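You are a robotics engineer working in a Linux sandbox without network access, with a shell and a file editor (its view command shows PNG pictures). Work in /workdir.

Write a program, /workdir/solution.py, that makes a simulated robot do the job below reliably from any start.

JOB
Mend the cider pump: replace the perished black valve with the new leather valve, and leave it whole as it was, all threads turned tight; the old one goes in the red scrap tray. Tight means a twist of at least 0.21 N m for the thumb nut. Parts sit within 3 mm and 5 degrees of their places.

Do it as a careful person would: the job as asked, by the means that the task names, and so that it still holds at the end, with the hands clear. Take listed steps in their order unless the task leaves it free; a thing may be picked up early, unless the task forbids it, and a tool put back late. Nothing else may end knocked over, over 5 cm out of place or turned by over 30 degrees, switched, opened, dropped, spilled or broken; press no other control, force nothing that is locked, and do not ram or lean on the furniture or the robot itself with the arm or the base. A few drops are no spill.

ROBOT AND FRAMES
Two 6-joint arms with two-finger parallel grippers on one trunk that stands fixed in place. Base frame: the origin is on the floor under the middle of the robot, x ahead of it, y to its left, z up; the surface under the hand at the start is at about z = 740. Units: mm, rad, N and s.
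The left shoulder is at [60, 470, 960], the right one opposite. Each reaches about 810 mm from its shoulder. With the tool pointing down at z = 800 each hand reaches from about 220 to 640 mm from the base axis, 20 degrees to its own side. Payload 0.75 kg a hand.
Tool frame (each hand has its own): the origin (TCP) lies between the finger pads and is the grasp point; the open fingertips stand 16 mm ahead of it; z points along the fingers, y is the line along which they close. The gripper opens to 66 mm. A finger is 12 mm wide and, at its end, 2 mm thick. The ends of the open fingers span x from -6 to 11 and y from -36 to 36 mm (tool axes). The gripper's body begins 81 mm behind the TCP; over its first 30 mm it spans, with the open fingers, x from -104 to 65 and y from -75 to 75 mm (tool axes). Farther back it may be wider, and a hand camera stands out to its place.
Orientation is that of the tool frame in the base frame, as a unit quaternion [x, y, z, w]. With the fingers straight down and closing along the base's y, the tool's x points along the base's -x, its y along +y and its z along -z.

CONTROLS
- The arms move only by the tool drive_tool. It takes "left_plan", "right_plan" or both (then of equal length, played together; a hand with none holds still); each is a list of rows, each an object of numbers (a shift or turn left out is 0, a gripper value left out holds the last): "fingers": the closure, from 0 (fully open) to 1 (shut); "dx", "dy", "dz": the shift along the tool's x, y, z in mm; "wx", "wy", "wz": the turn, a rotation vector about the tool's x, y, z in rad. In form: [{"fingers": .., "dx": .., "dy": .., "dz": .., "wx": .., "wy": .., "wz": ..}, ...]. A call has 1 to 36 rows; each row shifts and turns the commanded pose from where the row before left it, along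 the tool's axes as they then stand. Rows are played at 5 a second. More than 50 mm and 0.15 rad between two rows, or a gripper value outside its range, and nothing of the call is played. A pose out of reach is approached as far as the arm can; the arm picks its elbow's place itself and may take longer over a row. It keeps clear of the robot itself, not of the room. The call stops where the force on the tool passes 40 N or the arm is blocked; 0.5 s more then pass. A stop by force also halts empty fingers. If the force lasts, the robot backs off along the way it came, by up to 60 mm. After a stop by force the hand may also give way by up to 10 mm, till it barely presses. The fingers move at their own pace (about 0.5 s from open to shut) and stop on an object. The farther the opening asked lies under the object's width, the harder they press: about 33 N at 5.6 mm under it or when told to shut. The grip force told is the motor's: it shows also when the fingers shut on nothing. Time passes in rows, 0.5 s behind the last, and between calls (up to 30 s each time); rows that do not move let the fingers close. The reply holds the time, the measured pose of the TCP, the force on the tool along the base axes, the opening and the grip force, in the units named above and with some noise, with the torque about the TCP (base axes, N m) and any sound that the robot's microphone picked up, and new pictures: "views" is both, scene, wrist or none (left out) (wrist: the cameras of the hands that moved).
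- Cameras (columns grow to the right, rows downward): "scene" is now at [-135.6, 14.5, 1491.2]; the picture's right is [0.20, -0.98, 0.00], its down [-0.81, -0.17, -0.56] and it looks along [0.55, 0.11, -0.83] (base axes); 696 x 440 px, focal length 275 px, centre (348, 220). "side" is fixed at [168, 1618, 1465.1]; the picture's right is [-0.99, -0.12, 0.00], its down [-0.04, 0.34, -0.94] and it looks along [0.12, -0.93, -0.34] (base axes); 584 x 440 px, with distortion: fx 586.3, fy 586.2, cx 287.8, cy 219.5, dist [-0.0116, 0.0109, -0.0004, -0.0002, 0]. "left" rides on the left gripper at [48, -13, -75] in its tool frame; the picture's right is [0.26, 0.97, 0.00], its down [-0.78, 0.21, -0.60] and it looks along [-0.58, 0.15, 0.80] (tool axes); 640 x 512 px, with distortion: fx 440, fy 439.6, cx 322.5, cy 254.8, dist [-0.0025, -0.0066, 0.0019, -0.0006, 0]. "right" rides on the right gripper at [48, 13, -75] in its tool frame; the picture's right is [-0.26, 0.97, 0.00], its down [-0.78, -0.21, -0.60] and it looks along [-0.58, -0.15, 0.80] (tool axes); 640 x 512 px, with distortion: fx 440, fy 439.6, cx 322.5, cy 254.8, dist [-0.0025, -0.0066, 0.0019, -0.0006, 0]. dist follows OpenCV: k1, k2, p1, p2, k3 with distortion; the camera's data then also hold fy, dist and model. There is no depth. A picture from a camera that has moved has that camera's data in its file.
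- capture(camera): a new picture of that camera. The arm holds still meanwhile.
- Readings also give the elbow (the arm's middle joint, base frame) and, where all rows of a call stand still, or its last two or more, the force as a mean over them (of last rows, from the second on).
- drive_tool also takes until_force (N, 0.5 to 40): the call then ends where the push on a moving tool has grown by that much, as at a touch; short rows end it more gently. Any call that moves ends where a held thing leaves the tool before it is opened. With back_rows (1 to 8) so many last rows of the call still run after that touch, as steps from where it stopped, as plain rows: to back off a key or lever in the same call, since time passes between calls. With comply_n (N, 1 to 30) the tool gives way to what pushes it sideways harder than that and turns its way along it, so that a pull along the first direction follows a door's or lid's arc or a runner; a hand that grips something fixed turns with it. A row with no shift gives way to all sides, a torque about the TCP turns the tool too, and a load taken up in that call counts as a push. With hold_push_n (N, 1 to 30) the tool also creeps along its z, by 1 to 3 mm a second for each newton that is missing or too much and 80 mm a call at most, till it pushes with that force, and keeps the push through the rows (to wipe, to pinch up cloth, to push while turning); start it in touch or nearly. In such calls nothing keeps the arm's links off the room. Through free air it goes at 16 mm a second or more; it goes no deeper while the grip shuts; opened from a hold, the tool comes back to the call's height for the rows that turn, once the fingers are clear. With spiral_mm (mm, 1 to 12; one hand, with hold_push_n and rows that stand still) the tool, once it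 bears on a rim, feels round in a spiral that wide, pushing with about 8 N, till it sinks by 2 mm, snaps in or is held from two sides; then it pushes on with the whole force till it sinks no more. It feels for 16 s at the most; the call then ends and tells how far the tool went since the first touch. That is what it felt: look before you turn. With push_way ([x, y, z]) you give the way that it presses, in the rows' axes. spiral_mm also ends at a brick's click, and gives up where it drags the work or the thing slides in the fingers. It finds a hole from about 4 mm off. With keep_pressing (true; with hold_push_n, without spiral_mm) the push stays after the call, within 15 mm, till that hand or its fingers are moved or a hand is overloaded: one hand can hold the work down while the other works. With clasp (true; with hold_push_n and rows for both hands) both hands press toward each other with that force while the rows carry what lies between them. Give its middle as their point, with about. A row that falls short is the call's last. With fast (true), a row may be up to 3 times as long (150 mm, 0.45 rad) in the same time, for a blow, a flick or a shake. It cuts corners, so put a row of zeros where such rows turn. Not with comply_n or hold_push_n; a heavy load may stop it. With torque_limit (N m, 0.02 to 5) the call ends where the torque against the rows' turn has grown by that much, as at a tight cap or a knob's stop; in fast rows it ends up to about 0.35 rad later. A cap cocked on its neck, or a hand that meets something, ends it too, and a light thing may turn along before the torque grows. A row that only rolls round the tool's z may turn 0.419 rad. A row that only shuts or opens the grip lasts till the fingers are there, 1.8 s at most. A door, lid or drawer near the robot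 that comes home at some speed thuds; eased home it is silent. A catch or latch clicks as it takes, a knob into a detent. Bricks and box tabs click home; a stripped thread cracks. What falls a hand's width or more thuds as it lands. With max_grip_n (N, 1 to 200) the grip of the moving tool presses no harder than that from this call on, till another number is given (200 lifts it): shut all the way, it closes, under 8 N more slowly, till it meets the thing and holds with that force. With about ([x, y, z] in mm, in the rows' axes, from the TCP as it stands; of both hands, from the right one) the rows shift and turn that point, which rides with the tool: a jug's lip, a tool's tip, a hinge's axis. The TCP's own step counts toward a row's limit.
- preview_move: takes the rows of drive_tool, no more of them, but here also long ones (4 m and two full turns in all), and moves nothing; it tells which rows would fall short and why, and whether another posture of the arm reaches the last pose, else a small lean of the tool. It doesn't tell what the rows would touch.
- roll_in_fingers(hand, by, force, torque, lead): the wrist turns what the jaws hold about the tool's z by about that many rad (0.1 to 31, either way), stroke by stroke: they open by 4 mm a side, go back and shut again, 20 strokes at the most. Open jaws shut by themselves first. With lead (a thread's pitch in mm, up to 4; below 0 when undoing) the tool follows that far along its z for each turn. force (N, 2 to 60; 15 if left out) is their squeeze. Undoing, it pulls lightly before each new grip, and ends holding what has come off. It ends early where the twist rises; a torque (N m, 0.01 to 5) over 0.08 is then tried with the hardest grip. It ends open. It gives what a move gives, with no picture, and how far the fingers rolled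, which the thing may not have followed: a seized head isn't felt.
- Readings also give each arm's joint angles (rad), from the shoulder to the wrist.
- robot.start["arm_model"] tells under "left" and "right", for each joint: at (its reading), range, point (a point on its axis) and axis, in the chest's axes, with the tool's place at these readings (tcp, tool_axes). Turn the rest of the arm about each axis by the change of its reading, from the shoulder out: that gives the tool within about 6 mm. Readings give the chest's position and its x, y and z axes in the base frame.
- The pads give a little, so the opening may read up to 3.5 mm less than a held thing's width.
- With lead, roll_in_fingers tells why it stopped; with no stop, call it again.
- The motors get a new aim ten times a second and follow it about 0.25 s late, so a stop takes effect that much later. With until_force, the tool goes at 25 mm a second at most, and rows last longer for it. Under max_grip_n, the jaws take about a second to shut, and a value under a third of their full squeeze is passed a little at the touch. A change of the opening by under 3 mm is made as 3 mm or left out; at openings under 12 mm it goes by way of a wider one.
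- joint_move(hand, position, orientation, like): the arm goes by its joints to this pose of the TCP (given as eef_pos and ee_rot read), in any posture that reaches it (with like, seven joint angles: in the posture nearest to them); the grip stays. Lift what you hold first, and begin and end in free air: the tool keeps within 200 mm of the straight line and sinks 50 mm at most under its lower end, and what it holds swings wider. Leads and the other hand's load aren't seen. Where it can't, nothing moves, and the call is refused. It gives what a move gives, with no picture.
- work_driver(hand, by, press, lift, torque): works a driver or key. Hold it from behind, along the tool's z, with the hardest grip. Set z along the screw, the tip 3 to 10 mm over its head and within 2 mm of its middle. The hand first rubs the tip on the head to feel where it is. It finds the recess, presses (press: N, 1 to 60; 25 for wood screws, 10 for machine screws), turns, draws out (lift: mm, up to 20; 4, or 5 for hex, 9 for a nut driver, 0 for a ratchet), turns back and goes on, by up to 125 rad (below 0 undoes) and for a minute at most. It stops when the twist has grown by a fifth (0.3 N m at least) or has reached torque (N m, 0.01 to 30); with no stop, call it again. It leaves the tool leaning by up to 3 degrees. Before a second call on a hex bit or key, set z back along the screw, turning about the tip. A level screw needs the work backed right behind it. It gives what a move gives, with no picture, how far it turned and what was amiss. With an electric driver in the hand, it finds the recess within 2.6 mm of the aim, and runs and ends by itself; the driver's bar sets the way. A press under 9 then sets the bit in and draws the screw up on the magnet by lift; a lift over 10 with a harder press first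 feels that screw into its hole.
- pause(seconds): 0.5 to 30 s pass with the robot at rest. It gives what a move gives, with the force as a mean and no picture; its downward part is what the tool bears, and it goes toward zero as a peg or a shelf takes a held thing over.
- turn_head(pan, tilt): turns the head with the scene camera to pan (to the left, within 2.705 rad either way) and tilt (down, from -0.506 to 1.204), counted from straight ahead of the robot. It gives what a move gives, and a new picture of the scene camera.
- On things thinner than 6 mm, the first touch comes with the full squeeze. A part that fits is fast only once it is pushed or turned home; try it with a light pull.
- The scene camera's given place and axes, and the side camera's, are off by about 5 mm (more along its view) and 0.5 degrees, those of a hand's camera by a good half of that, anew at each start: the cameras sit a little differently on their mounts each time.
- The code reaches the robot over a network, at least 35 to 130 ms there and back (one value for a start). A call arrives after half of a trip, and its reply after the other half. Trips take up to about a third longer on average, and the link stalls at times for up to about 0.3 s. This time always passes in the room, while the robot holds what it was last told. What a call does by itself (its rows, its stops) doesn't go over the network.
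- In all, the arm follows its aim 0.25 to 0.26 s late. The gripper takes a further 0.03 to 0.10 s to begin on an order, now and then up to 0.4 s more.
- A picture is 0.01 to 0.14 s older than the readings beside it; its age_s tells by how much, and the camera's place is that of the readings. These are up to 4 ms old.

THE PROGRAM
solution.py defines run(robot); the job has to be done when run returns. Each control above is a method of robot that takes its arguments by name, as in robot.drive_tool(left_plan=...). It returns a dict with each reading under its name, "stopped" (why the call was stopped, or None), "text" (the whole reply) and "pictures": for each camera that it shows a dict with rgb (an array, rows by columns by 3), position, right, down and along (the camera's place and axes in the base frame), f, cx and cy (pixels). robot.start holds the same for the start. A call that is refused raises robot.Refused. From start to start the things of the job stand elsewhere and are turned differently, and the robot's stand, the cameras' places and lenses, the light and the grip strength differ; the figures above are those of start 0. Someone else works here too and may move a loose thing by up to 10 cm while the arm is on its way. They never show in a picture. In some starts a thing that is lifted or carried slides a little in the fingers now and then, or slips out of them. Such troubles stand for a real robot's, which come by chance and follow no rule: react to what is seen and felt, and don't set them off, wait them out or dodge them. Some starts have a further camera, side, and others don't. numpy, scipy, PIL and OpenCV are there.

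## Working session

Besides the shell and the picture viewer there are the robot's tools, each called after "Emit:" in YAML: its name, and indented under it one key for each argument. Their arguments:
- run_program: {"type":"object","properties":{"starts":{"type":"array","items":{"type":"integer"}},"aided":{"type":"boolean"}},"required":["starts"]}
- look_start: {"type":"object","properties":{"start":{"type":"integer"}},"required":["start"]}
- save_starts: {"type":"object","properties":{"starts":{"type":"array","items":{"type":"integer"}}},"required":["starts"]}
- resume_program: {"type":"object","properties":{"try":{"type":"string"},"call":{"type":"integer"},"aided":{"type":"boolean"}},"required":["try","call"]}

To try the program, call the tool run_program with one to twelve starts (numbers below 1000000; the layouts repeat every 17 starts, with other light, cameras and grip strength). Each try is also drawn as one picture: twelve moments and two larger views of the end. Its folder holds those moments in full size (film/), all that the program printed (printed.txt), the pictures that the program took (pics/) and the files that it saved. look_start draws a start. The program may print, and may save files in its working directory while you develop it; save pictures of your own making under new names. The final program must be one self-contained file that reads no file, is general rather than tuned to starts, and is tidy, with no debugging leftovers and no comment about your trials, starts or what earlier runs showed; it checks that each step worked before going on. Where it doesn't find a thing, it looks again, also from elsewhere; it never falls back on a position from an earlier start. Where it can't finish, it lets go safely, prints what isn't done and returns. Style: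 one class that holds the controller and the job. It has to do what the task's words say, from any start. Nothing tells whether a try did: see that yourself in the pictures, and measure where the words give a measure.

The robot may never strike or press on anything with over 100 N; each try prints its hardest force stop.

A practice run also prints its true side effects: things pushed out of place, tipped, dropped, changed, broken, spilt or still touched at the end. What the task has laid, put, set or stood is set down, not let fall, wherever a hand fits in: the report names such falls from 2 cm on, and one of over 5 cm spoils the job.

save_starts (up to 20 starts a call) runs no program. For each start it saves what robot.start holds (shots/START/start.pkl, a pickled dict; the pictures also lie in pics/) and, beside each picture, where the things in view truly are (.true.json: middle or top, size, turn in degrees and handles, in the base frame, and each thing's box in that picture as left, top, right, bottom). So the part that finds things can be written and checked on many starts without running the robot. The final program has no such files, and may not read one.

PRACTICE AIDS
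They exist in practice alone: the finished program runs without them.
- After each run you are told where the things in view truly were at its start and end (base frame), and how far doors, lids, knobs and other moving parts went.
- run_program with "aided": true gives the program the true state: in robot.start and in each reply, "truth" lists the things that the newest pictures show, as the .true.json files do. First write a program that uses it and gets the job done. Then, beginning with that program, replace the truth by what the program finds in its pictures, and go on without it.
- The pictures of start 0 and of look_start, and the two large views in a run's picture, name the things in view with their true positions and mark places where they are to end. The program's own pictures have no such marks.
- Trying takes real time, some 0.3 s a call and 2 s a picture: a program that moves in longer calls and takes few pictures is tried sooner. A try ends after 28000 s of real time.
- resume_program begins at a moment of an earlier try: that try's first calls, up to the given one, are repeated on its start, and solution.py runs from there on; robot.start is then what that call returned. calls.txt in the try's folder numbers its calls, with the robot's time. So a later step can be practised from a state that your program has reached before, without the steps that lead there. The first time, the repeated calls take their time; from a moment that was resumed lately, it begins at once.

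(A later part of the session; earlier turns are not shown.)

```bash
cd /workdir; cat src/d_view.py
```

```text
# ---------------------------------------------------------------- pictures

def make_view(picture, pose):
    """An undistorted picture whose camera stands at the pose (axes: right, down, along)."""
    focal = np.array([picture['f'], picture.get('fy', picture['f'])], float)
    centre = np.array([picture['cx'], picture['cy']], float)
    rgb = np.ascontiguousarray(picture['rgb'][..., :3])
    if picture.get('dist') is not None:
        lens = np.array([[focal[0], 0, centre[0]], [0, focal[1], centre[1]], [0, 0, 1]])
        rgb = cv2.undistort(rgb, lens, np.array(picture['dist'], float))
    tone = cv2.GaussianBlur(16 * np.sqrt(rgb.astype(np.float32)), (0, 0), 0.7)
    free = np.zeros(rgb.shape[:2], bool)
    free[5:-5, 5:-5] = True
    return Record(rgb=rgb, tone=tone, focal=focal, centre=centre, pose=pose, free=free, clues=None)


def camera_pose(picture):
    axes = np.column_stack([picture['right'], picture['down'], picture['along']])
    return frame(picture['position'], Rotation.from_matrix(axes).as_matrix())


def project(view, points):
    seen = apply(inverse(view.pose), points)
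    return seen[..., :2] / np.maximum(seen[..., 2:], 1.0) * view.focal + view.centre


def rays_of(view, pixels):
    flat = (np.asarray(pixels, float) - view.centre) / view.focal
    return np.concatenate([flat, np.ones(flat.shape[:-1] + (1,))], -1) @ view.pose[:3, :3].T


def on_level(view, pixels, z):
    rays, eye = rays_of(view, pixels), view.pose[:3, 3]
    return eye + rays * (z - eye[2]) / np.minimum(rays[..., 2:], -1e-3)


def pick(image, pixels):
    column = np.clip(np.rint(pixels[..., 0]).astype(int), 0, image.shape[1] - 1)
    row = np.clip(np.rint(pixels[..., 1]).astype(int), 0, image.shape[0] - 1)
    return image[row, column]


def image_normals(view, points, tangents):
    pixels = project(view, points)
    along = unit(project(view, points + 0.1 * tangents) - pixels)
    return pixels, np.column_stack([along[:, 1], -along[:, 0]])


def profiles(image, pixels, normals, offsets):
    """The picture's values along each normal, averaged a little across it."""
    total = 0
    for side in (-1.5, 0.0, 1.5):
        at = (pixels + side * normals[:, ::-1] * (1, -1))[:, None] + offsets[None, :, None] * normals[:, None]
        at = at.astype(np.float32)
        total = total + cv2.remap(image, at[..., 0], at[..., 1], cv2.INTER_LINEAR,
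                                  borderMode=cv2.BORDER_REPLICATE)
    return total / 3


def best_peak(strength, score, offsets):
    """For each row the offset, between samples, of the peak of strength with the best score."""
    peak = (strength[:, 1:-1] >= strength[:, 2:]) & (strength[:, 1:-1] > strength[:, :-2])
    score = score[:, 1:-1] * peak
    rows, at = np.arange(len(score)), score.argmax(1) + 1
    a, b, c = strength[rows, at - 1], strength[rows, at], strength[rows, at + 1]
    shift = np.clip(0.5 * (a - c) / (a - 2 * b + c - 1e-6), -1, 1) * (offsets[1] - offsets[0])
    return offsets[at] + shift, b * (score.max(1) > 0)


# ---------------------------------------------------------------- the fingers, as the hand camera sees them

FINGER_BACK, FINGER_TIP_BACK = (-26.15, 6.65, -50.0), (-2.07, -0.07, 16.34)
FINGER_TIP_FRONT, FINGER_FRONT = (8.14, 0.02, 16.52), (17.05, 22.3, -30.0)
FINGER_TIP_OUTER = (8.14, 1.38, 16.06)
FINGER_ROOT = [(22, 7, -42), (22, 60, -42), (-26, 7, -50), (-26, 60, -50), (20, 7, -64), (20, 60, -64)]


def finger_points(points, width, side):
    return (np.array(points, float) + (0, width / 2, 0)) * (1, side, 1)


def calibrate(picture, mount, width):
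    """The hand camera's pose in the tool frame, from the straight edges of the open fingers."""
    points, tangents = [], []
    for side in (-1, 1):
        corner = FINGER_TIP_OUTER if side * mount[1, 3] > 0 else FINGER_TIP_FRONT
        for ends, span in (((FINGER_BACK, FINGER_TIP_BACK), (0.1, 0.95, 30)),
                           ((FINGER_TIP_BACK, FINGER_TIP_FRONT), (0.2, 0.8, 12)),
                           ((corner, FINGER_FRONT), (0.06, 0.7, 25))):
            a, b = finger_points(ends, width, side)
            points.append(a + np.linspace(*span)[:, None] * (b - a))
            tangents.append(np.tile(unit(b - a) * side, (span[2], 1)))
    points, tangents = np.vstack(points), np.vstack(tangents)
    view = make_view(picture, mount)
    bright = cv2.GaussianBlur(view.rgb.astype(np.float32), (0, 0), 0.8).max(2)
    spread = np.array([3, 3, 3, 0.004, 0.004, 0.004])
    step = np.zeros(6)
    for reach in (45, 30, 20, 12, 6, 3):
        view.pose = nudged(mount, step, mount[:3, 3])
        pixels, normals = image_normals(view, points, tangents)
        offsets = np.arange(-reach - 4, reach + 4.1, 0.5)
        values = profiles(bright, pixels, normals, offsets)
        rise = values[:, 8:-4] - values[:, 4:-8]
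        shift, strength = best_peak(rise, rise * (values[:, :-12] < 70), offsets[6:-6])
        good = (strength > 15) & pick(view.free, pixels)
        found = pixels + shift[:, None] * normals

        def misfit(trial):
            view.pose = nudged(mount, trial, mount[:3, 3])
            return np.r_[((project(view, points) - found) * normals).sum(1)[good], trial / spread]

        step = least_squares(misfit, step, loss='cauchy', f_scale=max(1, reach / 5), x_scale=spread).x
    return nudged(mount, step, mount[:3, 3]), np.sum(np.abs(misfit(step)[:-6]) < 1.2) / len(points)


def mask_fingers(view, mount, width):
    """Marks the fingers' share of a hand camera's picture as not free."""
    tool_view = Record(pose=mount, focal=view.focal, centre=view.centre)
    mask = np.zeros(view.free.shape, np.uint8)
    blade = [FINGER_BACK, FINGER_TIP_BACK, FINGER_TIP_FRONT, FINGER_TIP_OUTER, FINGER_FRONT, (-29, 7.4, -58),
             (20, 29, -45), (18, 7, -58)]
    for side in (-1, 1):
        for piece in (blade, FINGER_ROOT):
            corners = project(tool_view, finger_points(piece, width, side))
            cv2.fillConvexPoly(mask, cv2.convexHull(np.rint(corners).astype(np.int32)), 1)
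    view.free &= cv2.dilate(mask, np.ones((9, 9), np.uint8)) == 0


# ---------------------------------------------------------------- fitting a part's outline to a picture

def visible_outline(view, solids, pose, others, pixel_spacing):
    eye = view.pose[:3, 3]
    middle = apply(pose, middle_of(solids))
    spacing = pixel_spacing * np.linalg.norm(middle - eye) / view.focal[0]
    points, tangents = outline(solids, apply(inverse(pose), eye), spacing)
    keep = pick(view.free, project(view, apply(pose, points)))
    points, tangents = points[keep], tangents[keep]
    rays = apply(pose, points) - eye
    depth, _ = cast([(solids, pose)] + list(others), eye, rays)
    keep = (1 - depth) * np.linalg.norm(rays, axis=1) < 0.8
    return points[keep], tangents[keep]


def firmness(aside, up, tilt, yaw):
    """The weight of a guess from which a pose may stray by so much."""
    return np.diag(np.array([aside, aside, up, tilt, tilt, yaw]) ** -2.0)


def refine(view, solids, pose, guess, prior, others, reaches):
    """Draws the outline onto the picture's edges; prior is the weight of the guess."""
    middle = middle_of(solids)
    result = Record(pose=pose, quality=0.0, count=0, weight=prior)
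    for reach in reaches:
        points, tangents = visible_outline(view, solids, pose, others, 5.0)
        if len(points) < 15:
            return Record(pose=pose, quality=0.0, count=0, weight=result.weight)
        pixels, normals = image_normals(view, apply(pose, points), tangents @ pose[:3, :3].T)
        offsets = np.arange(-reach - 1.5, reach + 1.6, 0.5)
        values = profiles(view.tone, pixels, normals, offsets)
        rise = np.linalg.norm(values[:, 2:] - values[:, :-2], axis=2)
        offsets = offsets[1:-1]
        shift, strength = best_peak(rise, np.minimum(rise, 25) * np.exp(-(offsets / reach) ** 2), offsets)
        found, trust = pixels + shift[:, None] * normals, np.clip((strength - 3) / 9, 0, 1)
        for _ in range(3):
            spots, pivot = apply(pose, points), apply(pose, middle)
            here = project(view, spots)
            error = ((found - here) * normals).sum(1)
            slope = np.column_stack([((project(view, spots + 0.01 * axis) - here) * normals).sum(1) / 0.01
                                     for axis in np.eye(3)])
            slope = np.hstack([slope, np.cross(spots - pivot, slope)])
            share = 0.25 * trust / (1 + (error / max(0.8, reach / 3)) ** 2)
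            weight = slope.T @ (slope * share[:, None]) + prior
            stray = np.r_[pivot - apply(guess, middle), turn_of(pose @ inverse(guess))]
            pose = nudged(pose, np.linalg.solve(weight, slope.T @ (share * error) - prior @ stray), pivot)
        near = np.abs(error) < np.maximum(1.5, 0.55 * view.focal[0] / apply(inverse(view.pose), spots)[:, 2])
        result = Record(pose=pose, quality=float(np.mean(trust * near)), count=len(points), weight=weight)
    return result


# For each stuff that has a colour of its own: log(green / red), log(blue / green), and how far each may stray.
HUES = {GREEN: (0.25, -0.18, 0.22, 0.2), COPPER: (-0.65, -0.42, 0.25, 0.2), BRASS: (-0.34, -0.66, 0.25, 0.22),
        LEATHER: (-0.3, -0.45, 0.14, 0.1), RED: (-0.9, -0.11, 0.4, 0.2)}
EDGE_WAYS = 8


def clues(view):
    """Maps from 0 to 1 of the edges in each of their ways, followed by one for the colour of each stuff."""
    if view.clues is None:
        soft = cv2.GaussianBlur(view.tone, (0, 0), 1.8)
        across, down = cv2.Sobel(soft, -1, 1, 0) / 40, cv2.Sobel(soft, -1, 0, 1) / 40
        edges = np.stack([np.minimum(np.linalg.norm(across * np.cos(way) + down * np.sin(way), axis=2), 1)
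                          for way in np.arange(EDGE_WAYS) * np.pi / EDGE_WAYS], -1)
        edges = np.maximum(edges - 0.6 * np.roll(edges, EDGE_WAYS // 2, -1), 0)
        rgb = (soft / 16) ** 2 + 6
        u, v = np.log(rgb[..., 1] / rgb[..., 0]), np.log(rgb[..., 2] / rgb[..., 1])
        colours = np.zeros(u.shape + (RUBBER + 1,), np.float32)
        for stuff, (u0, v0, du, dv) in HUES.items():
            colours[..., stuff] = np.clip(2 - 2 * np.hypot((u - u0) / du, (v - v0) / dv), 0, 1)
        colours[..., RUBBER] = np.clip((110 - rgb.max(2)) / 40, 0, 1)
        view.clues = np.where(view.free[..., None], np.dstack([edges, colours]), 0.1).astype(np.float32)
    return view.clues


def probes(view, solids, pose, others):
    """The points at which a part should show edges and colours, with the clue and the share of each."""
    eye = view.pose[:3, 3]
    points, tangents = visible_outline(view, solids, pose, others, 7.0)
    _, normals = image_normals(view, apply(pose, points), tangents @ pose[:3, :3].T)
    ways = np.rint(np.arctan2(normals[:, 1], normals[:, 0]) * EDGE_WAYS / np.pi).astype(int) % EDGE_WAYS
    corners = project(view, apply(pose, skin(solids, 40)))
    low, high = np.maximum(corners.min(0), 0), np.minimum(corners.max(0), view.rgb.shape[1::-1])
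    pixels = np.stack(np.meshgrid(*np.linspace(low, high, 24).T), -1).reshape(-1, 2)
    rays = rays_of(view, pixels[pick(view.free, pixels)])
    depth, stuff = cast([(solids, pose)], eye, rays)
    keep = (depth < cast(others, eye, rays)[0]) & np.isin(stuff, [*HUES, RUBBER])
    shares = np.r_[np.full(len(ways), 1 / max(len(ways), 1)), np.full(keep.sum(), 0.6 / max(keep.sum(), 1))]
    return (np.vstack([apply(pose, points), eye + rays[keep] * depth[keep, None]]),
            np.r_[ways, EDGE_WAYS + stuff[keep]], shares)


def agreement(view, pixels, layers, shares):
    maps = clues(view)
    columns = np.clip(np.rint(pixels[..., 0]).astype(int), 0, maps.shape[1] - 1)
    rows = np.clip(np.rint(pixels[..., 1]).astype(int), 0, maps.shape[0] - 1)
    return maps[rows, columns, layers] @ shares


def scan(view, solids, yaws, count):
    """The poses on the table at which a standing part best explains the picture, best first."""
    clues(view)
    whole = Record(**{**vars(view), 'free': np.ones((1, 1), bool)})
    size = np.ptp(skin(solids, 40)[:, 0])
    pitch, found = 50 + size / 2, []
    for x in np.arange(BENCH[0][0] + pitch / 2, BENCH[0][1] + pitch / 2, pitch):
        for y in np.arange(BENCH[1][0] + pitch / 2, BENCH[1][1] + pitch / 2, pitch):
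            depth = apply(inverse(view.pose), (x, y, TABLE))[2]
            beside = np.abs(project(view, (x, y, TABLE)) - view.centre) - view.centre
            if not 60 < depth < 750 or beside.max() * depth / view.focal[0] > pitch / 2:
                continue
            steps = np.linspace(-pitch / 2, pitch / 2, min(41, int(pitch / max(size / 30, depth / 180)) + 2))
            shifts = np.stack(np.meshgrid(steps, steps, [0.0]), -1).reshape(-1, 1, 3)
            for yaw in yaws:
                points, layers, shares = probes(whole, solids, standing(x, y, TABLE, yaw), ())
                score = agreement(view, project(view, points + shifts), layers, shares)
                found.append((score.max(), frame(shifts[score.argmax(), 0]) @ standing(x, y, TABLE, yaw)))
    return [pose for _, pose in sorted(found, key=lambda item: -item[0])[:count]]


def likely_shifts(view, solids, pose, others, reach, count):
    """The shifts in the picture, up to reach pixels, at which the part meets most clues."""
    points, layers, shares = probes(view, solids, pose, others)
    if len(points) < 10:
        return []
    pixels, steps = project(view, points), np.arange(-(reach // 3), reach // 3 + 1) * 3.0
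    shifts = np.stack(np.meshgrid(steps, steps), -1)
    score = agreement(view, pixels + shifts[:, :, None], layers, shares)
    peaks = np.argwhere(score >= cv2.dilate(score, np.ones((5, 5), np.uint8)))
    return [shifts[row, column] for row, column in peaks[np.argsort(-score[tuple(peaks.T)])[:count]]]


def fit(view, solids, guess, prior, others=(), reach=0, tries=3):
    """The pose of a part near the guess, searched up to reach pixels away, and how well it fits."""
    starts = [guess]
    middle = apply(guess, middle_of(solids))
    depth = apply(inverse(view.pose), middle)[2]
    for shift in likely_shifts(view, solids, guess, others, reach, tries) if reach else []:
        starts.append(frame(view.pose[:3, :2] @ (shift * depth / view.focal)) @ guess)
    rough = [refine(view, solids, start, guess, prior, others, (10, 8, 6, 4)) for start in starts]
    most = max(1, max(result.count for result in rough))
    best = max(rough, key=lambda result: result.quality * np.sqrt(result.count / most))
    best = refine(view, solids, best.pose, guess, prior, others, (5, 4, 3, 2.5))
    points, layers, _ = probes(view, solids, best.pose, others)
    coloured = layers >= EDGE_WAYS
    best.colour = agreement(view, project(view, points), layers, coloured / coloured.sum()) if coloured.any() else 1.0
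    return best
```

```bash
cd /workdir; cat src/m_core.py src/n_world.py
```

```text
# ---------------------------------------------------------------- the controller and the job

SIDES, PARTNER = {'left': 1, 'right': -1}, {'left': 'right', 'right': 'left'}
FULL_WIDTH = 66.0
FOOT_SPREAD = np.array([50, 50, 0.5])
TURNS = np.arange(-31, 32) * 0.1
# A detour goes back along the fingers, up, toward the shoulder and aside, and leans the tool outward.
SHORT_DETOURS = [(back, up, inward, 0, 0) for back, up, inward in (
    (0, 0, 0), (50, 0, 0), (0, 50, 0), (0, 15, 60), (70, 60, 0), (0, 75, 70), (0, 140, 0), (0, 130, 130), (0, 230, 40))]
WIDE_DETOURS = SHORT_DETOURS + list(product((0,), (25, 90, 170), (0, 80), (-110, 0, 110), (0, 0.4)))
LOOKOUTS = [(x, y) for x in (300, 470) for y in (-360, -60, 60, 360)]
PARKING = [(x, y) for x in range(285, 450, 32) for y in range(-440, 441, 40)]
STROKE_LEANS = (0.0, 0.04, 0.08, 0.13, 0.19, 0.26, 0.33, 0.4, 0.5, 0.6)
TIGHT, FIRM = 0.25, 0.34


class PumpMender:
    """Controls both arms and does the job.

    A LookupError names a part that is not as expected and has to be looked for; a RuntimeError ends the job."""

    def __init__(self, robot):
        self.robot, self.now = robot, robot.start
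        chest = frame(self.now['chest position'], np.array(self.now['chest axes']).T)
        self.arms = {hand: make_arm(self.now['arm_model'][hand], chest) for hand in SIDES}
        self.motors = {hand: Record(aim=self.joints(hand), pivot=self.read(hand)[:3, 3], lag=LAG_MEAN,
                                    doubt=np.diag(LAG_SPREAD ** 2), fixed_at=self.joints(hand), resting=False)
                       for hand in SIDES}
        size = len(ERROR_SPREAD)
        self.slots = {'left': slice(0, size), 'right': slice(size, 2 * size), 'foot': slice(2 * size, None)}
        self.belief = np.zeros(2 * size + 3)
        self.doubt = np.diag(np.r_[ERROR_SPREAD, ERROR_SPREAD, FOOT_SPREAD] ** 2)
        self.mounts, self.things = {}, {}

    # ------------------------------------------------------------ where the hands are

    def read(self, hand):
        return frame(self.now[hand + '_eef_pos'], Rotation.from_quat(self.now[hand + '_ee_rot']).as_matrix())

    def joints(self, hand):
        coarse, fine = np.array(self.now[hand + '_joint angles'])[MOVING], solve(self.arms[hand], self.read(hand))
        return fine if fine is not None and np.abs(fine - coarse).max() < 0.03 else coarse

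    def width(self, hand):
        return float(self.now[hand + '_width'])

    def tool_at(self, hand, joints):
        """The best guess of the tool's true pose at these joint readings."""
        read = forward(self.arms[hand], joints)[0]
        return nudged(read, error_terms(self.arms[hand], joints) @ self.belief[self.slots[hand]], read[:3, 3])

    def tool(self, hand):
        read, terms = self.read(hand), error_terms(self.arms[hand], self.joints(hand))
        return nudged(read, terms @ self.belief[self.slots[hand]], read[:3, 3])

    def joints_for(self, hand, pose):
        """The joint readings at which the tool truly is at the pose; None if it is out of reach."""
        arm = self.arms[hand]
        joints = solve(arm, pose)
        for _ in range(3):
            if joints is not None:
                offset = error_terms(arm, joints) @ self.belief[self.slots[hand]]
                joints = solve(arm, nudged(pose, -offset, pose[:3, 3]))
        return joints

    def learn(self, hand, seen, middle):
        """Takes a fit of the pump's foot into the belief about the hand's offsets and the foot's place."""
        foot, tool, joints = self.pose('foot'), self.tool(hand), self.joints(hand)
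        drift = np.zeros(len(self.belief))
        travelled = min(1.0, 0.05 + np.linalg.norm(joints - self.motors[hand].fixed_at))
        drift[self.slots[hand]][-6:], drift[self.slots['foot']] = travelled * ERROR_REST ** 2, (0.05, 0.05, 4e-6)
        self.doubt, self.motors[hand].fixed_at = self.doubt + np.diag(drift), joints
        pivot = apply(seen.pose, middle)
        slope = np.zeros((6, len(self.belief)))
        slope[:, self.slots[hand]] = -carried(pivot - tool[:3, 3]) @ error_terms(self.arms[hand], joints)
        slope[:, self.slots['foot']] = carried(pivot - foot[:3, 3])[:, [0, 1, 5]]
        noise = 4 * np.linalg.inv(seen.weight)
        surprise = np.r_[pivot - apply(foot, middle), turn_of(seen.pose @ inverse(foot))]
        if surprise @ np.linalg.solve(slope @ self.doubt @ slope.T + noise, surprise) > 40:
            self.doubt[self.slots['foot'], self.slots['foot']] += np.diag(FOOT_SPREAD ** 2)
        gain = self.doubt @ slope.T @ np.linalg.inv(slope @ self.doubt @ slope.T + noise)
        self.belief = self.belief + gain @ surprise
        self.doubt = self.doubt - gain @ slope @ self.doubt
        x, y, yaw = self.belief[self.slots['foot']]
        self.note('foot', 'table', standing(x, y, TABLE, yaw))

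    # ------------------------------------------------------------ driving the joints

    def drive(self, hand, rows, **options):
        self.now, motors = self.robot.drive_tool(**{hand + '_plan': rows}, **options), self.motors[hand]
        motors.resting = False
        if self.now['stopped']:
            motors.aim, motors.pivot = self.joints(hand), self.read(hand)[:3, 3]
            forget(motors, 0, 0.0)
        return self.now['stopped']

    def send(self, hand, aims, **options):
        """Leads the motors' aim through the joint angles."""
        motors = self.motors[hand]
        poses = [forward(self.arms[hand], joints)[0] for joints in [motors.aim] + list(aims)]
        rows, motors.aim = rows_through(between(poses, 49.0, 0.148)), aims[-1]
        for first in range(0, len(rows), 36):
            if self.drive(hand, rows[first:first + 36], **options):
                break
        return self.now['stopped']

    def load(self, hand):
        return sum(PARTS[name].weight for name in self.group(hand)[1:])

    def lag_slopes(self, hand, joints, ways, pull=0.0):
        sag, play = lag_terms(self.arms[hand], joints, self.motors[hand].pivot, self.load(hand) + pull)
        return sag + np.reshape(ways, (-1, 1)) * play

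    def aim_for(self, hand, joints, ways, pull=0.0):
        """The aim at which the joints, going in these ways, come to rest at these angles."""
        return joints + self.lag_slopes(hand, joints, ways, pull) @ self.motors[hand].lag

    def note_lag(self, hand, ways, before):
        """Learns the lag from where the joints came to rest after a free move in the given ways."""
        motors, joints = self.motors[hand], self.joints(hand)
        forget(motors, 6, np.exp(-0.03 - np.linalg.norm(joints - before)))
        slopes = self.lag_slopes(hand, joints, ways)
        for joint in np.flatnonzero(ways):
            way, slope = ways[joint], slopes[joint]
            surprise = motors.aim[joint] - joints[joint] - slope @ motors.lag
            if abs(joints[joint] - before[joint]) < 0.0012:
                surprise = way * max(way * surprise + JERK[joint], 0)
            spread = slope @ motors.doubt @ slope + JERK[joint] ** 2
            gain = motors.doubt @ slope / max(spread, surprise ** 2 / 6)
            motors.lag = motors.lag + gain * surprise
            motors.doubt = motors.doubt - np.outer(gain, slope @ motors.doubt)

    def glide(self, hand, path, pace, free=True, pull=0.0, **options):
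        """Leads the joints along the path, taking up their play; only a free move teaches their lag."""
        before = self.joints(hand)
        path = paced(self.arms[hand], [before] + path, pace)
        slack, aims = np.zeros(6), []
        for last, joints in zip([before] + list(path), path):
            slack = np.clip(slack + (joints - last) / 0.002, -1, 1)
            aims.append(self.aim_for(hand, joints, slack, pull))
        stopped = self.send(hand, aims, **options)
        if free and not stopped:
            self.note_lag(hand, np.trunc(slack), before)
        return stopped

    def straight(self, hand, start, goal):
        """The joint path that takes the tool straight to the goal; None if it leaves the arm's reach."""
        path = [self.joints_for(hand, pose) for pose in between([start, goal], 18.0, 0.1)[1:]]
        return None if any(joints is None for joints in path) else path

    def swing(self, hand, start, goal):
        """The joint path to the goal on which all joints turn evenly."""
        first, last = self.joints_for(hand, start), self.joints_for(hand, goal)
        if first is None or last is None:
            return None
        return list(np.linspace(first, last, int(np.linalg.norm(last - first) / 0.06) + 2)[1:])

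    def move(self, hand, goal, pace=12.0):
        path = self.straight(hand, self.tool(hand), goal)
        if path is None:
            raise RuntimeError(f'a pose is out of the reach of the {hand} arm')
        return self.glide(hand, path, pace)

    def edge(self, hand, goal, within, point, pull=None):
        """One small step to the goal with as few joints as will do; with a pull, the hand may meet something."""
        tool, before, scale = self.tool(hand), self.joints(hand), np.repeat(within, (2, 1, 2, 1))
        slopes = carried(tool[:3, :3] @ point) @ forward(self.arms[hand], before)[2]
        step = best_step(slopes / scale[:, None], gap(tool, goal, point) / scale)
        brink = self.aim_for(hand, before, np.sign(step), pull or 0.0)
        if not self.send(hand, [brink + 0.3 * step, brink + step]) and pull is None:
            self.note_lag(hand, np.sign(step), before)

    def settle(self, hand, goal, within, point=(0, 0, 0), tries=8):
        """Edges the tool to the goal: within is how far the point may lie aside and up, and it may tilt and turn."""
        for _ in range(tries):
            if np.linalg.norm(gap(self.tool(hand), goal, point) / np.repeat(within, (2, 1, 2, 1))) < 1:
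                break
            self.edge(hand, goal, within, point)

    def slide(self, hand, goal, point, end, stride=5.0):
        """Edges straight to the height end over the goal, pressing a little where it sticks; gives the height."""
        height, stuck = -gap(self.tool(hand), goal, point)[2], 0
        way = np.sign(end - height)
        while way * (end - height) > 1 and stuck < 4:
            step = min(stride, way * (end - height)) + 2 * (stuck > 0)
            self.edge(hand, backed(goal, up=height + way * step), (1, 2, 0.02, 0.02), point,
                      way * 2.0 * max(stuck - 1, 0))
            height, before = -gap(self.tool(hand), goal, point)[2], height
            stuck = stuck + 1 if way * (height - before) < 1.2 else max(stuck - 1, 0)
        return height

    def relax(self, hand):
        """Takes all push off the joints, so that they neither press nor creep."""
        self.send(hand, [self.aim_for(hand, self.joints(hand), 0)])

    def swivel(self, hand, point, angle, press=0.0, **options):
        """Turns the tool about the upright through a point of it, pressing down with that force."""
        tool = self.tool(hand)
        path = [self.joints_for(hand, nudged(tool, np.r_[-UP * press * min(0.5, 2 * share), UP * angle * share],
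                                             apply(tool, point))) for share in np.arange(1, 9) / 8]
        return self.glide(hand, [joints for joints in path if joints is not None], 14, False, -press, **options)

    def roll(self, hand, angle, before=(), after=(), **options):
        """Rolls the wrist alone, between other rows; anticlockwise, where the tool points down."""
        arm, motors, count = self.arms[hand], self.motors[hand], int(abs(angle) / 0.4) + 1
        motors.aim = motors.aim - (0, 0, 0, 0, 0, angle * arm.axes[5] @ arm.tool[:3, 2])
        return self.drive(hand, [*before, *[{'wz': -angle / count}] * count, *after], **options)

    def jaws(self, hand, width):
        self.drive(hand, [{'fingers': float(np.clip(1 - width / FULL_WIDTH, 0, 1))}])
        return self.width(hand)

    # ------------------------------------------------------------ where the parts are

    def pose(self, name):
        if name == 'table':
            return np.eye(4)
        if name in SIDES:
            return self.tool(name)
        return self.pose(self.things[name].parent) @ self.things[name].place

    def note(self, name, parent, pose):
        self.things[name] = Record(parent=parent, place=inverse(self.pose(parent)) @ pose)

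    def group(self, name):
        """The part or hand, with all that rests on it."""
        return [name] + [member for child, thing in self.things.items() if thing.parent == name
                         for member in self.group(child)]

    def holder(self, name):
        return next((hand for hand in SIDES if name in self.group(hand)), None)

    def held(self, hand):
        return (self.group(hand) + [None])[1]

    def scene(self, without=()):
        return [(PARTS[name], self.pose(name)) for name in self.things if name not in without]

    def partner(self, hand, girth):
        """The other arm, as a scene."""
        other = PARTNER[hand]
        return [(limb(self.arms[other], self.joints(other), self.width(other), girth), self.tool(other))]

    def shape(self, name):
        """The names and solids of what is fitted to a picture together with the part."""
        names = [member for member in self.group(name) if member in (name, 'barrel', 'head')]
        back = inverse(self.pose(name))
        return names, [solid for member in names for solid in placed(PARTS[member].solids, back @ self.pose(member))]

    # ------------------------------------------------------------ looking

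    def calibrate_cameras(self):
        for hand in SIDES:
            picture = self.now['pictures'][hand]
            self.mounts[hand], _ = calibrate(picture, inverse(self.read(hand)) @ camera_pose(picture), self.width(hand))

    def view(self, hand):
        picture = self.robot.capture(camera=hand)['pictures'][hand]
        view = make_view(picture, self.tool(hand) @ self.mounts[hand])
        mask_fingers(view, self.mounts[hand], self.width(hand))
        view.hiding = [] if self.motors[PARTNER[hand]].resting else self.partner(hand, 1.5)
        return view

    def match(self, view, name, guesses, prior, reach):
        """The best fit of a part near one of the guesses; None if the picture doesn't show it there."""
        names, solids = self.shape(name)
        others = [(thing.solids, pose) for thing, pose in self.scene(names + ['dish']) + view.hiding]
        fits = [fit(view, solids, guess, prior, others, reach) for guess in guesses]
        colour = PARTS[name].colour * (1 if len(guesses) > 1 else 0.4)
        fits = [seen for seen in fits if seen.quality >= PARTS[name].quality and seen.colour >= colour
                and seen.count >= (90 if name == 'foot' else 18)]
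        return max(fits, key=lambda seen: seen.quality + seen.colour / 2, default=None)

    def discover(self, view, name):
        """Searches the whole picture for a part that stands on the table, and notes it if it is there."""
        guesses = scan(view, self.shape(name)[1], PARTS[name].yaws, 4)
        seen = self.match(view, name, guesses, firmness(25, 20, 0.08, 0.2 if len(PARTS[name].yaws) > 1 else 0.001), 24)
        if seen is None or abs(seen.pose[2, 3] - TABLE) > 50:
            return False
        x, y, z = seen.pose[:3, 3]
        if name == 'foot':
            self.belief[self.slots['foot']] = x, y, heading(seen.pose[:3, 0])
            self.doubt[self.slots['foot'], self.slots['foot']] += np.diag(FOOT_SPREAD ** 2)
            z = TABLE
        self.note(name, 'table', standing(x, y, z, heading(seen.pose[:3, 0])))
        return True

    def fix(self, hand, view):
        """Learns from the picture how the hand stands to the pump; tells whether it shows the pump."""
        for reach in (21, 75):
            seen = self.match(view, 'foot', [self.pose('foot')], firmness(25, 25, 0.1, 0.1), reach)
            if seen is not None:
                self.learn(hand, seen, middle_of(self.shape('foot')[1]))
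                view.pose = self.pose('foot') @ inverse(seen.pose) @ view.pose
                return True
        return False

    def sight(self, hand, name):
        """Looks at a part that is not in the hand and notes where it stands; gives the view."""
        view, parent = self.view(hand), self.things[name].parent
        if name in self.group('foot'):
            if not self.fix(hand, view) and name not in TALL:
                raise LookupError('foot')
            if name in ('foot', 'old valve', *NUTS):
                return view
        yaw = 0.1 if len(PARTS[name].yaws) > 1 else 0.001
        for reach in (30,) if parent == 'foot' else (24, 90):
            prior = firmness(3, 1, 0.005, yaw) if parent == 'foot' else firmness(15, 8, 0.02, yaw)
            seen = self.match(view, name, [self.pose(name)], prior, reach)
            if seen is not None:
                self.note(name, parent, standing(*seen.pose[:3, 3], heading(seen.pose[:3, 0])))
                return view
        raise LookupError('foot' if parent == 'foot' and name in TALL else name)

    def holds(self, hand, name):
        least, most = PARTS[name].widths
        return least < self.width(hand) < most

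    def check_hold(self, hand, name):
        """Makes sure that the part is still in the fingers, and notes how it sits there."""
        if not self.holds(hand, name):
            raise LookupError(name)
        seen = self.match(self.view(hand), name, [self.pose(name)], firmness(2.5, 4, 0.02, 0.001), 30)
        if seen is not None:
            self.note(name, hand, seen.pose)

    def facing(self, hand, target, way, lean, distance):
        """The tool's pose at which its camera sees the target between the jaws."""
        axes, mount = aimed(way, lean), self.mounts[hand]
        return frame(target - axes @ (mount[:3, :3] @ unit((0, -0.08, 1)) * distance + mount[:3, 3]), axes)

    def open_up(self, hand):
        if self.width(hand) < FULL_WIDTH - 3:
            self.jaws(hand, FULL_WIDTH)

    def gaze(self, hand, target, distance):
        """Brings the camera of an empty hand to that distance from the target, if it can."""
        self.open_up(hand)
        for lean, share in product((0.0, 0.25, 0.5), (0.5, 0, 1)):
            tool = self.facing(hand, target, share * heading(target - self.arms[hand].shoulder), lean, distance)
            if self.merit(hand, [tool], self.outside(hand), self.scene()) > 0.95:
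                self.travel(hand, tool)
                return True
        return False

    def seek(self, name):
        """Looks over the table, beginning where the part was last thought to be, till it is found."""
        last = self.pose(name)[:2, 3]
        spots = sorted(LOOKOUTS, key=lambda spot: np.linalg.norm(spot - last))
        for distance, (x, y) in product((450, 370), [last] + spots):
            hand = 'left' if y >= 0 else 'right'
            if self.gaze(hand, np.array([x, y, TABLE + 50]), distance):
                if self.discover(self.view(hand), name) and self.confirm(name):
                    return
        raise RuntimeError(f'I cannot find the {name}')

    def confirm(self, name):
        """Has a second, nearer look at a part that seems to have been found."""
        middle = self.pose(name)[:3, 3] + UP * PARTS[name].top / 2
        hand = 'left' if middle[1] >= 0 else 'right'
        try:
            self.gaze(hand, middle, 330 if name == 'foot' else 280)
            self.sight(hand, name)
        except LookupError:
            return False
        return True

    def vantages(self, hand, name):
        """The two poses from which the hand best sees where the part in the other hand is; the nearer one first."""
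        pose, points, tools, gains = self.pose(name), self.outside(hand), [], []
        target = np.r_[pose[:2, 3], np.clip(pose[2, 3], TABLE + 70, TABLE + 150)]
        scene, spots = self.scene() + self.partner(hand, 50), apply(pose, PARTS[name].skin)
        hiding = [(thing.solids, place) for thing, place in self.scene(self.group(name)) + self.partner(hand, 1.5)]
        for way, lean in product(np.arange(-11, 12) * 0.22, (0.0, 0.22, 0.45)):
            for distance in (255, 300, 350, 420):
                tool = self.facing(hand, target, way, lean, distance)
                eye = apply(tool, self.mounts[hand][:3, 3])
                if eye[0] < 540 and self.merit(hand, [tool], points, scene) > 0.75:
                    shown, ray = np.mean(cast(hiding, eye, spots - eye)[0] > 1), unit(target - eye)
                    gains.append((1000 * shown / distance) ** 2 * (np.eye(3) - np.outer(ray, ray)))
                    tools.append(tool)
                    break
        if not tools:
            raise RuntimeError(f'the {hand} hand cannot watch the {name}')
        gains, tools = np.array(gains), np.array(tools)
        doubts = np.linalg.inv(np.eye(3) / 4 + gains[:, None] + gains)
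        away = np.linalg.norm(tools[:, :3, 3] - self.tool(hand)[:3, 3], axis=1)
        apart = np.linalg.norm(tools[:, None, :3, 3] - tools[:, :3, 3], axis=2)
        costs = np.log(doubts[..., 0, 0] + doubts[..., 1, 1]) + (away[:, None] + apart) / 800
        return tools[list(np.unravel_index(costs.argmin(), costs.shape))]

    def inspect(self, name):
        """Has the other hand look from two sides at the part held over the pump, and notes how it truly hangs."""
        hand, shown = self.holder(name), 0
        watcher, prior = PARTNER[hand], firmness(3, 3, 0.025, 0.08 if len(PARTS[name].yaws) > 1 else 0.001)
        self.open_up(watcher)
        for tool in self.vantages(watcher, name):
            if np.linalg.norm(tool - self.tool(watcher)) > 15:
                self.follow(watcher, tool)
            seen = self.match(self.sight(watcher, 'foot'), name, [self.pose(name)], prior, 24)
            if seen is not None:
                self.note(name, hand, seen.pose)
                prior, shown = seen.weight, shown + 1
        if not shown or not self.holds(hand, name):
            raise LookupError(name)

    def rise(self, name, place):
        """How high the other hand sees the held part's lower rim over its place; of the plunger, the head counts."""
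        member = self.group(name)[-1]
        home = self.pose('foot') @ place @ inverse(self.pose(name)) @ self.pose(member)
        view = self.sight(PARTNER[self.holder(name)], 'foot')
        seen = self.match(view, member, [self.pose(member)], firmness(1.2, 6, 0.03, 0.03), 24)
        offset = inverse(home) @ (self.pose(member) if seen is None else seen.pose)
        return offset[2, 3] + PARTS[member].radius * np.linalg.norm(offset[2, :2])
```

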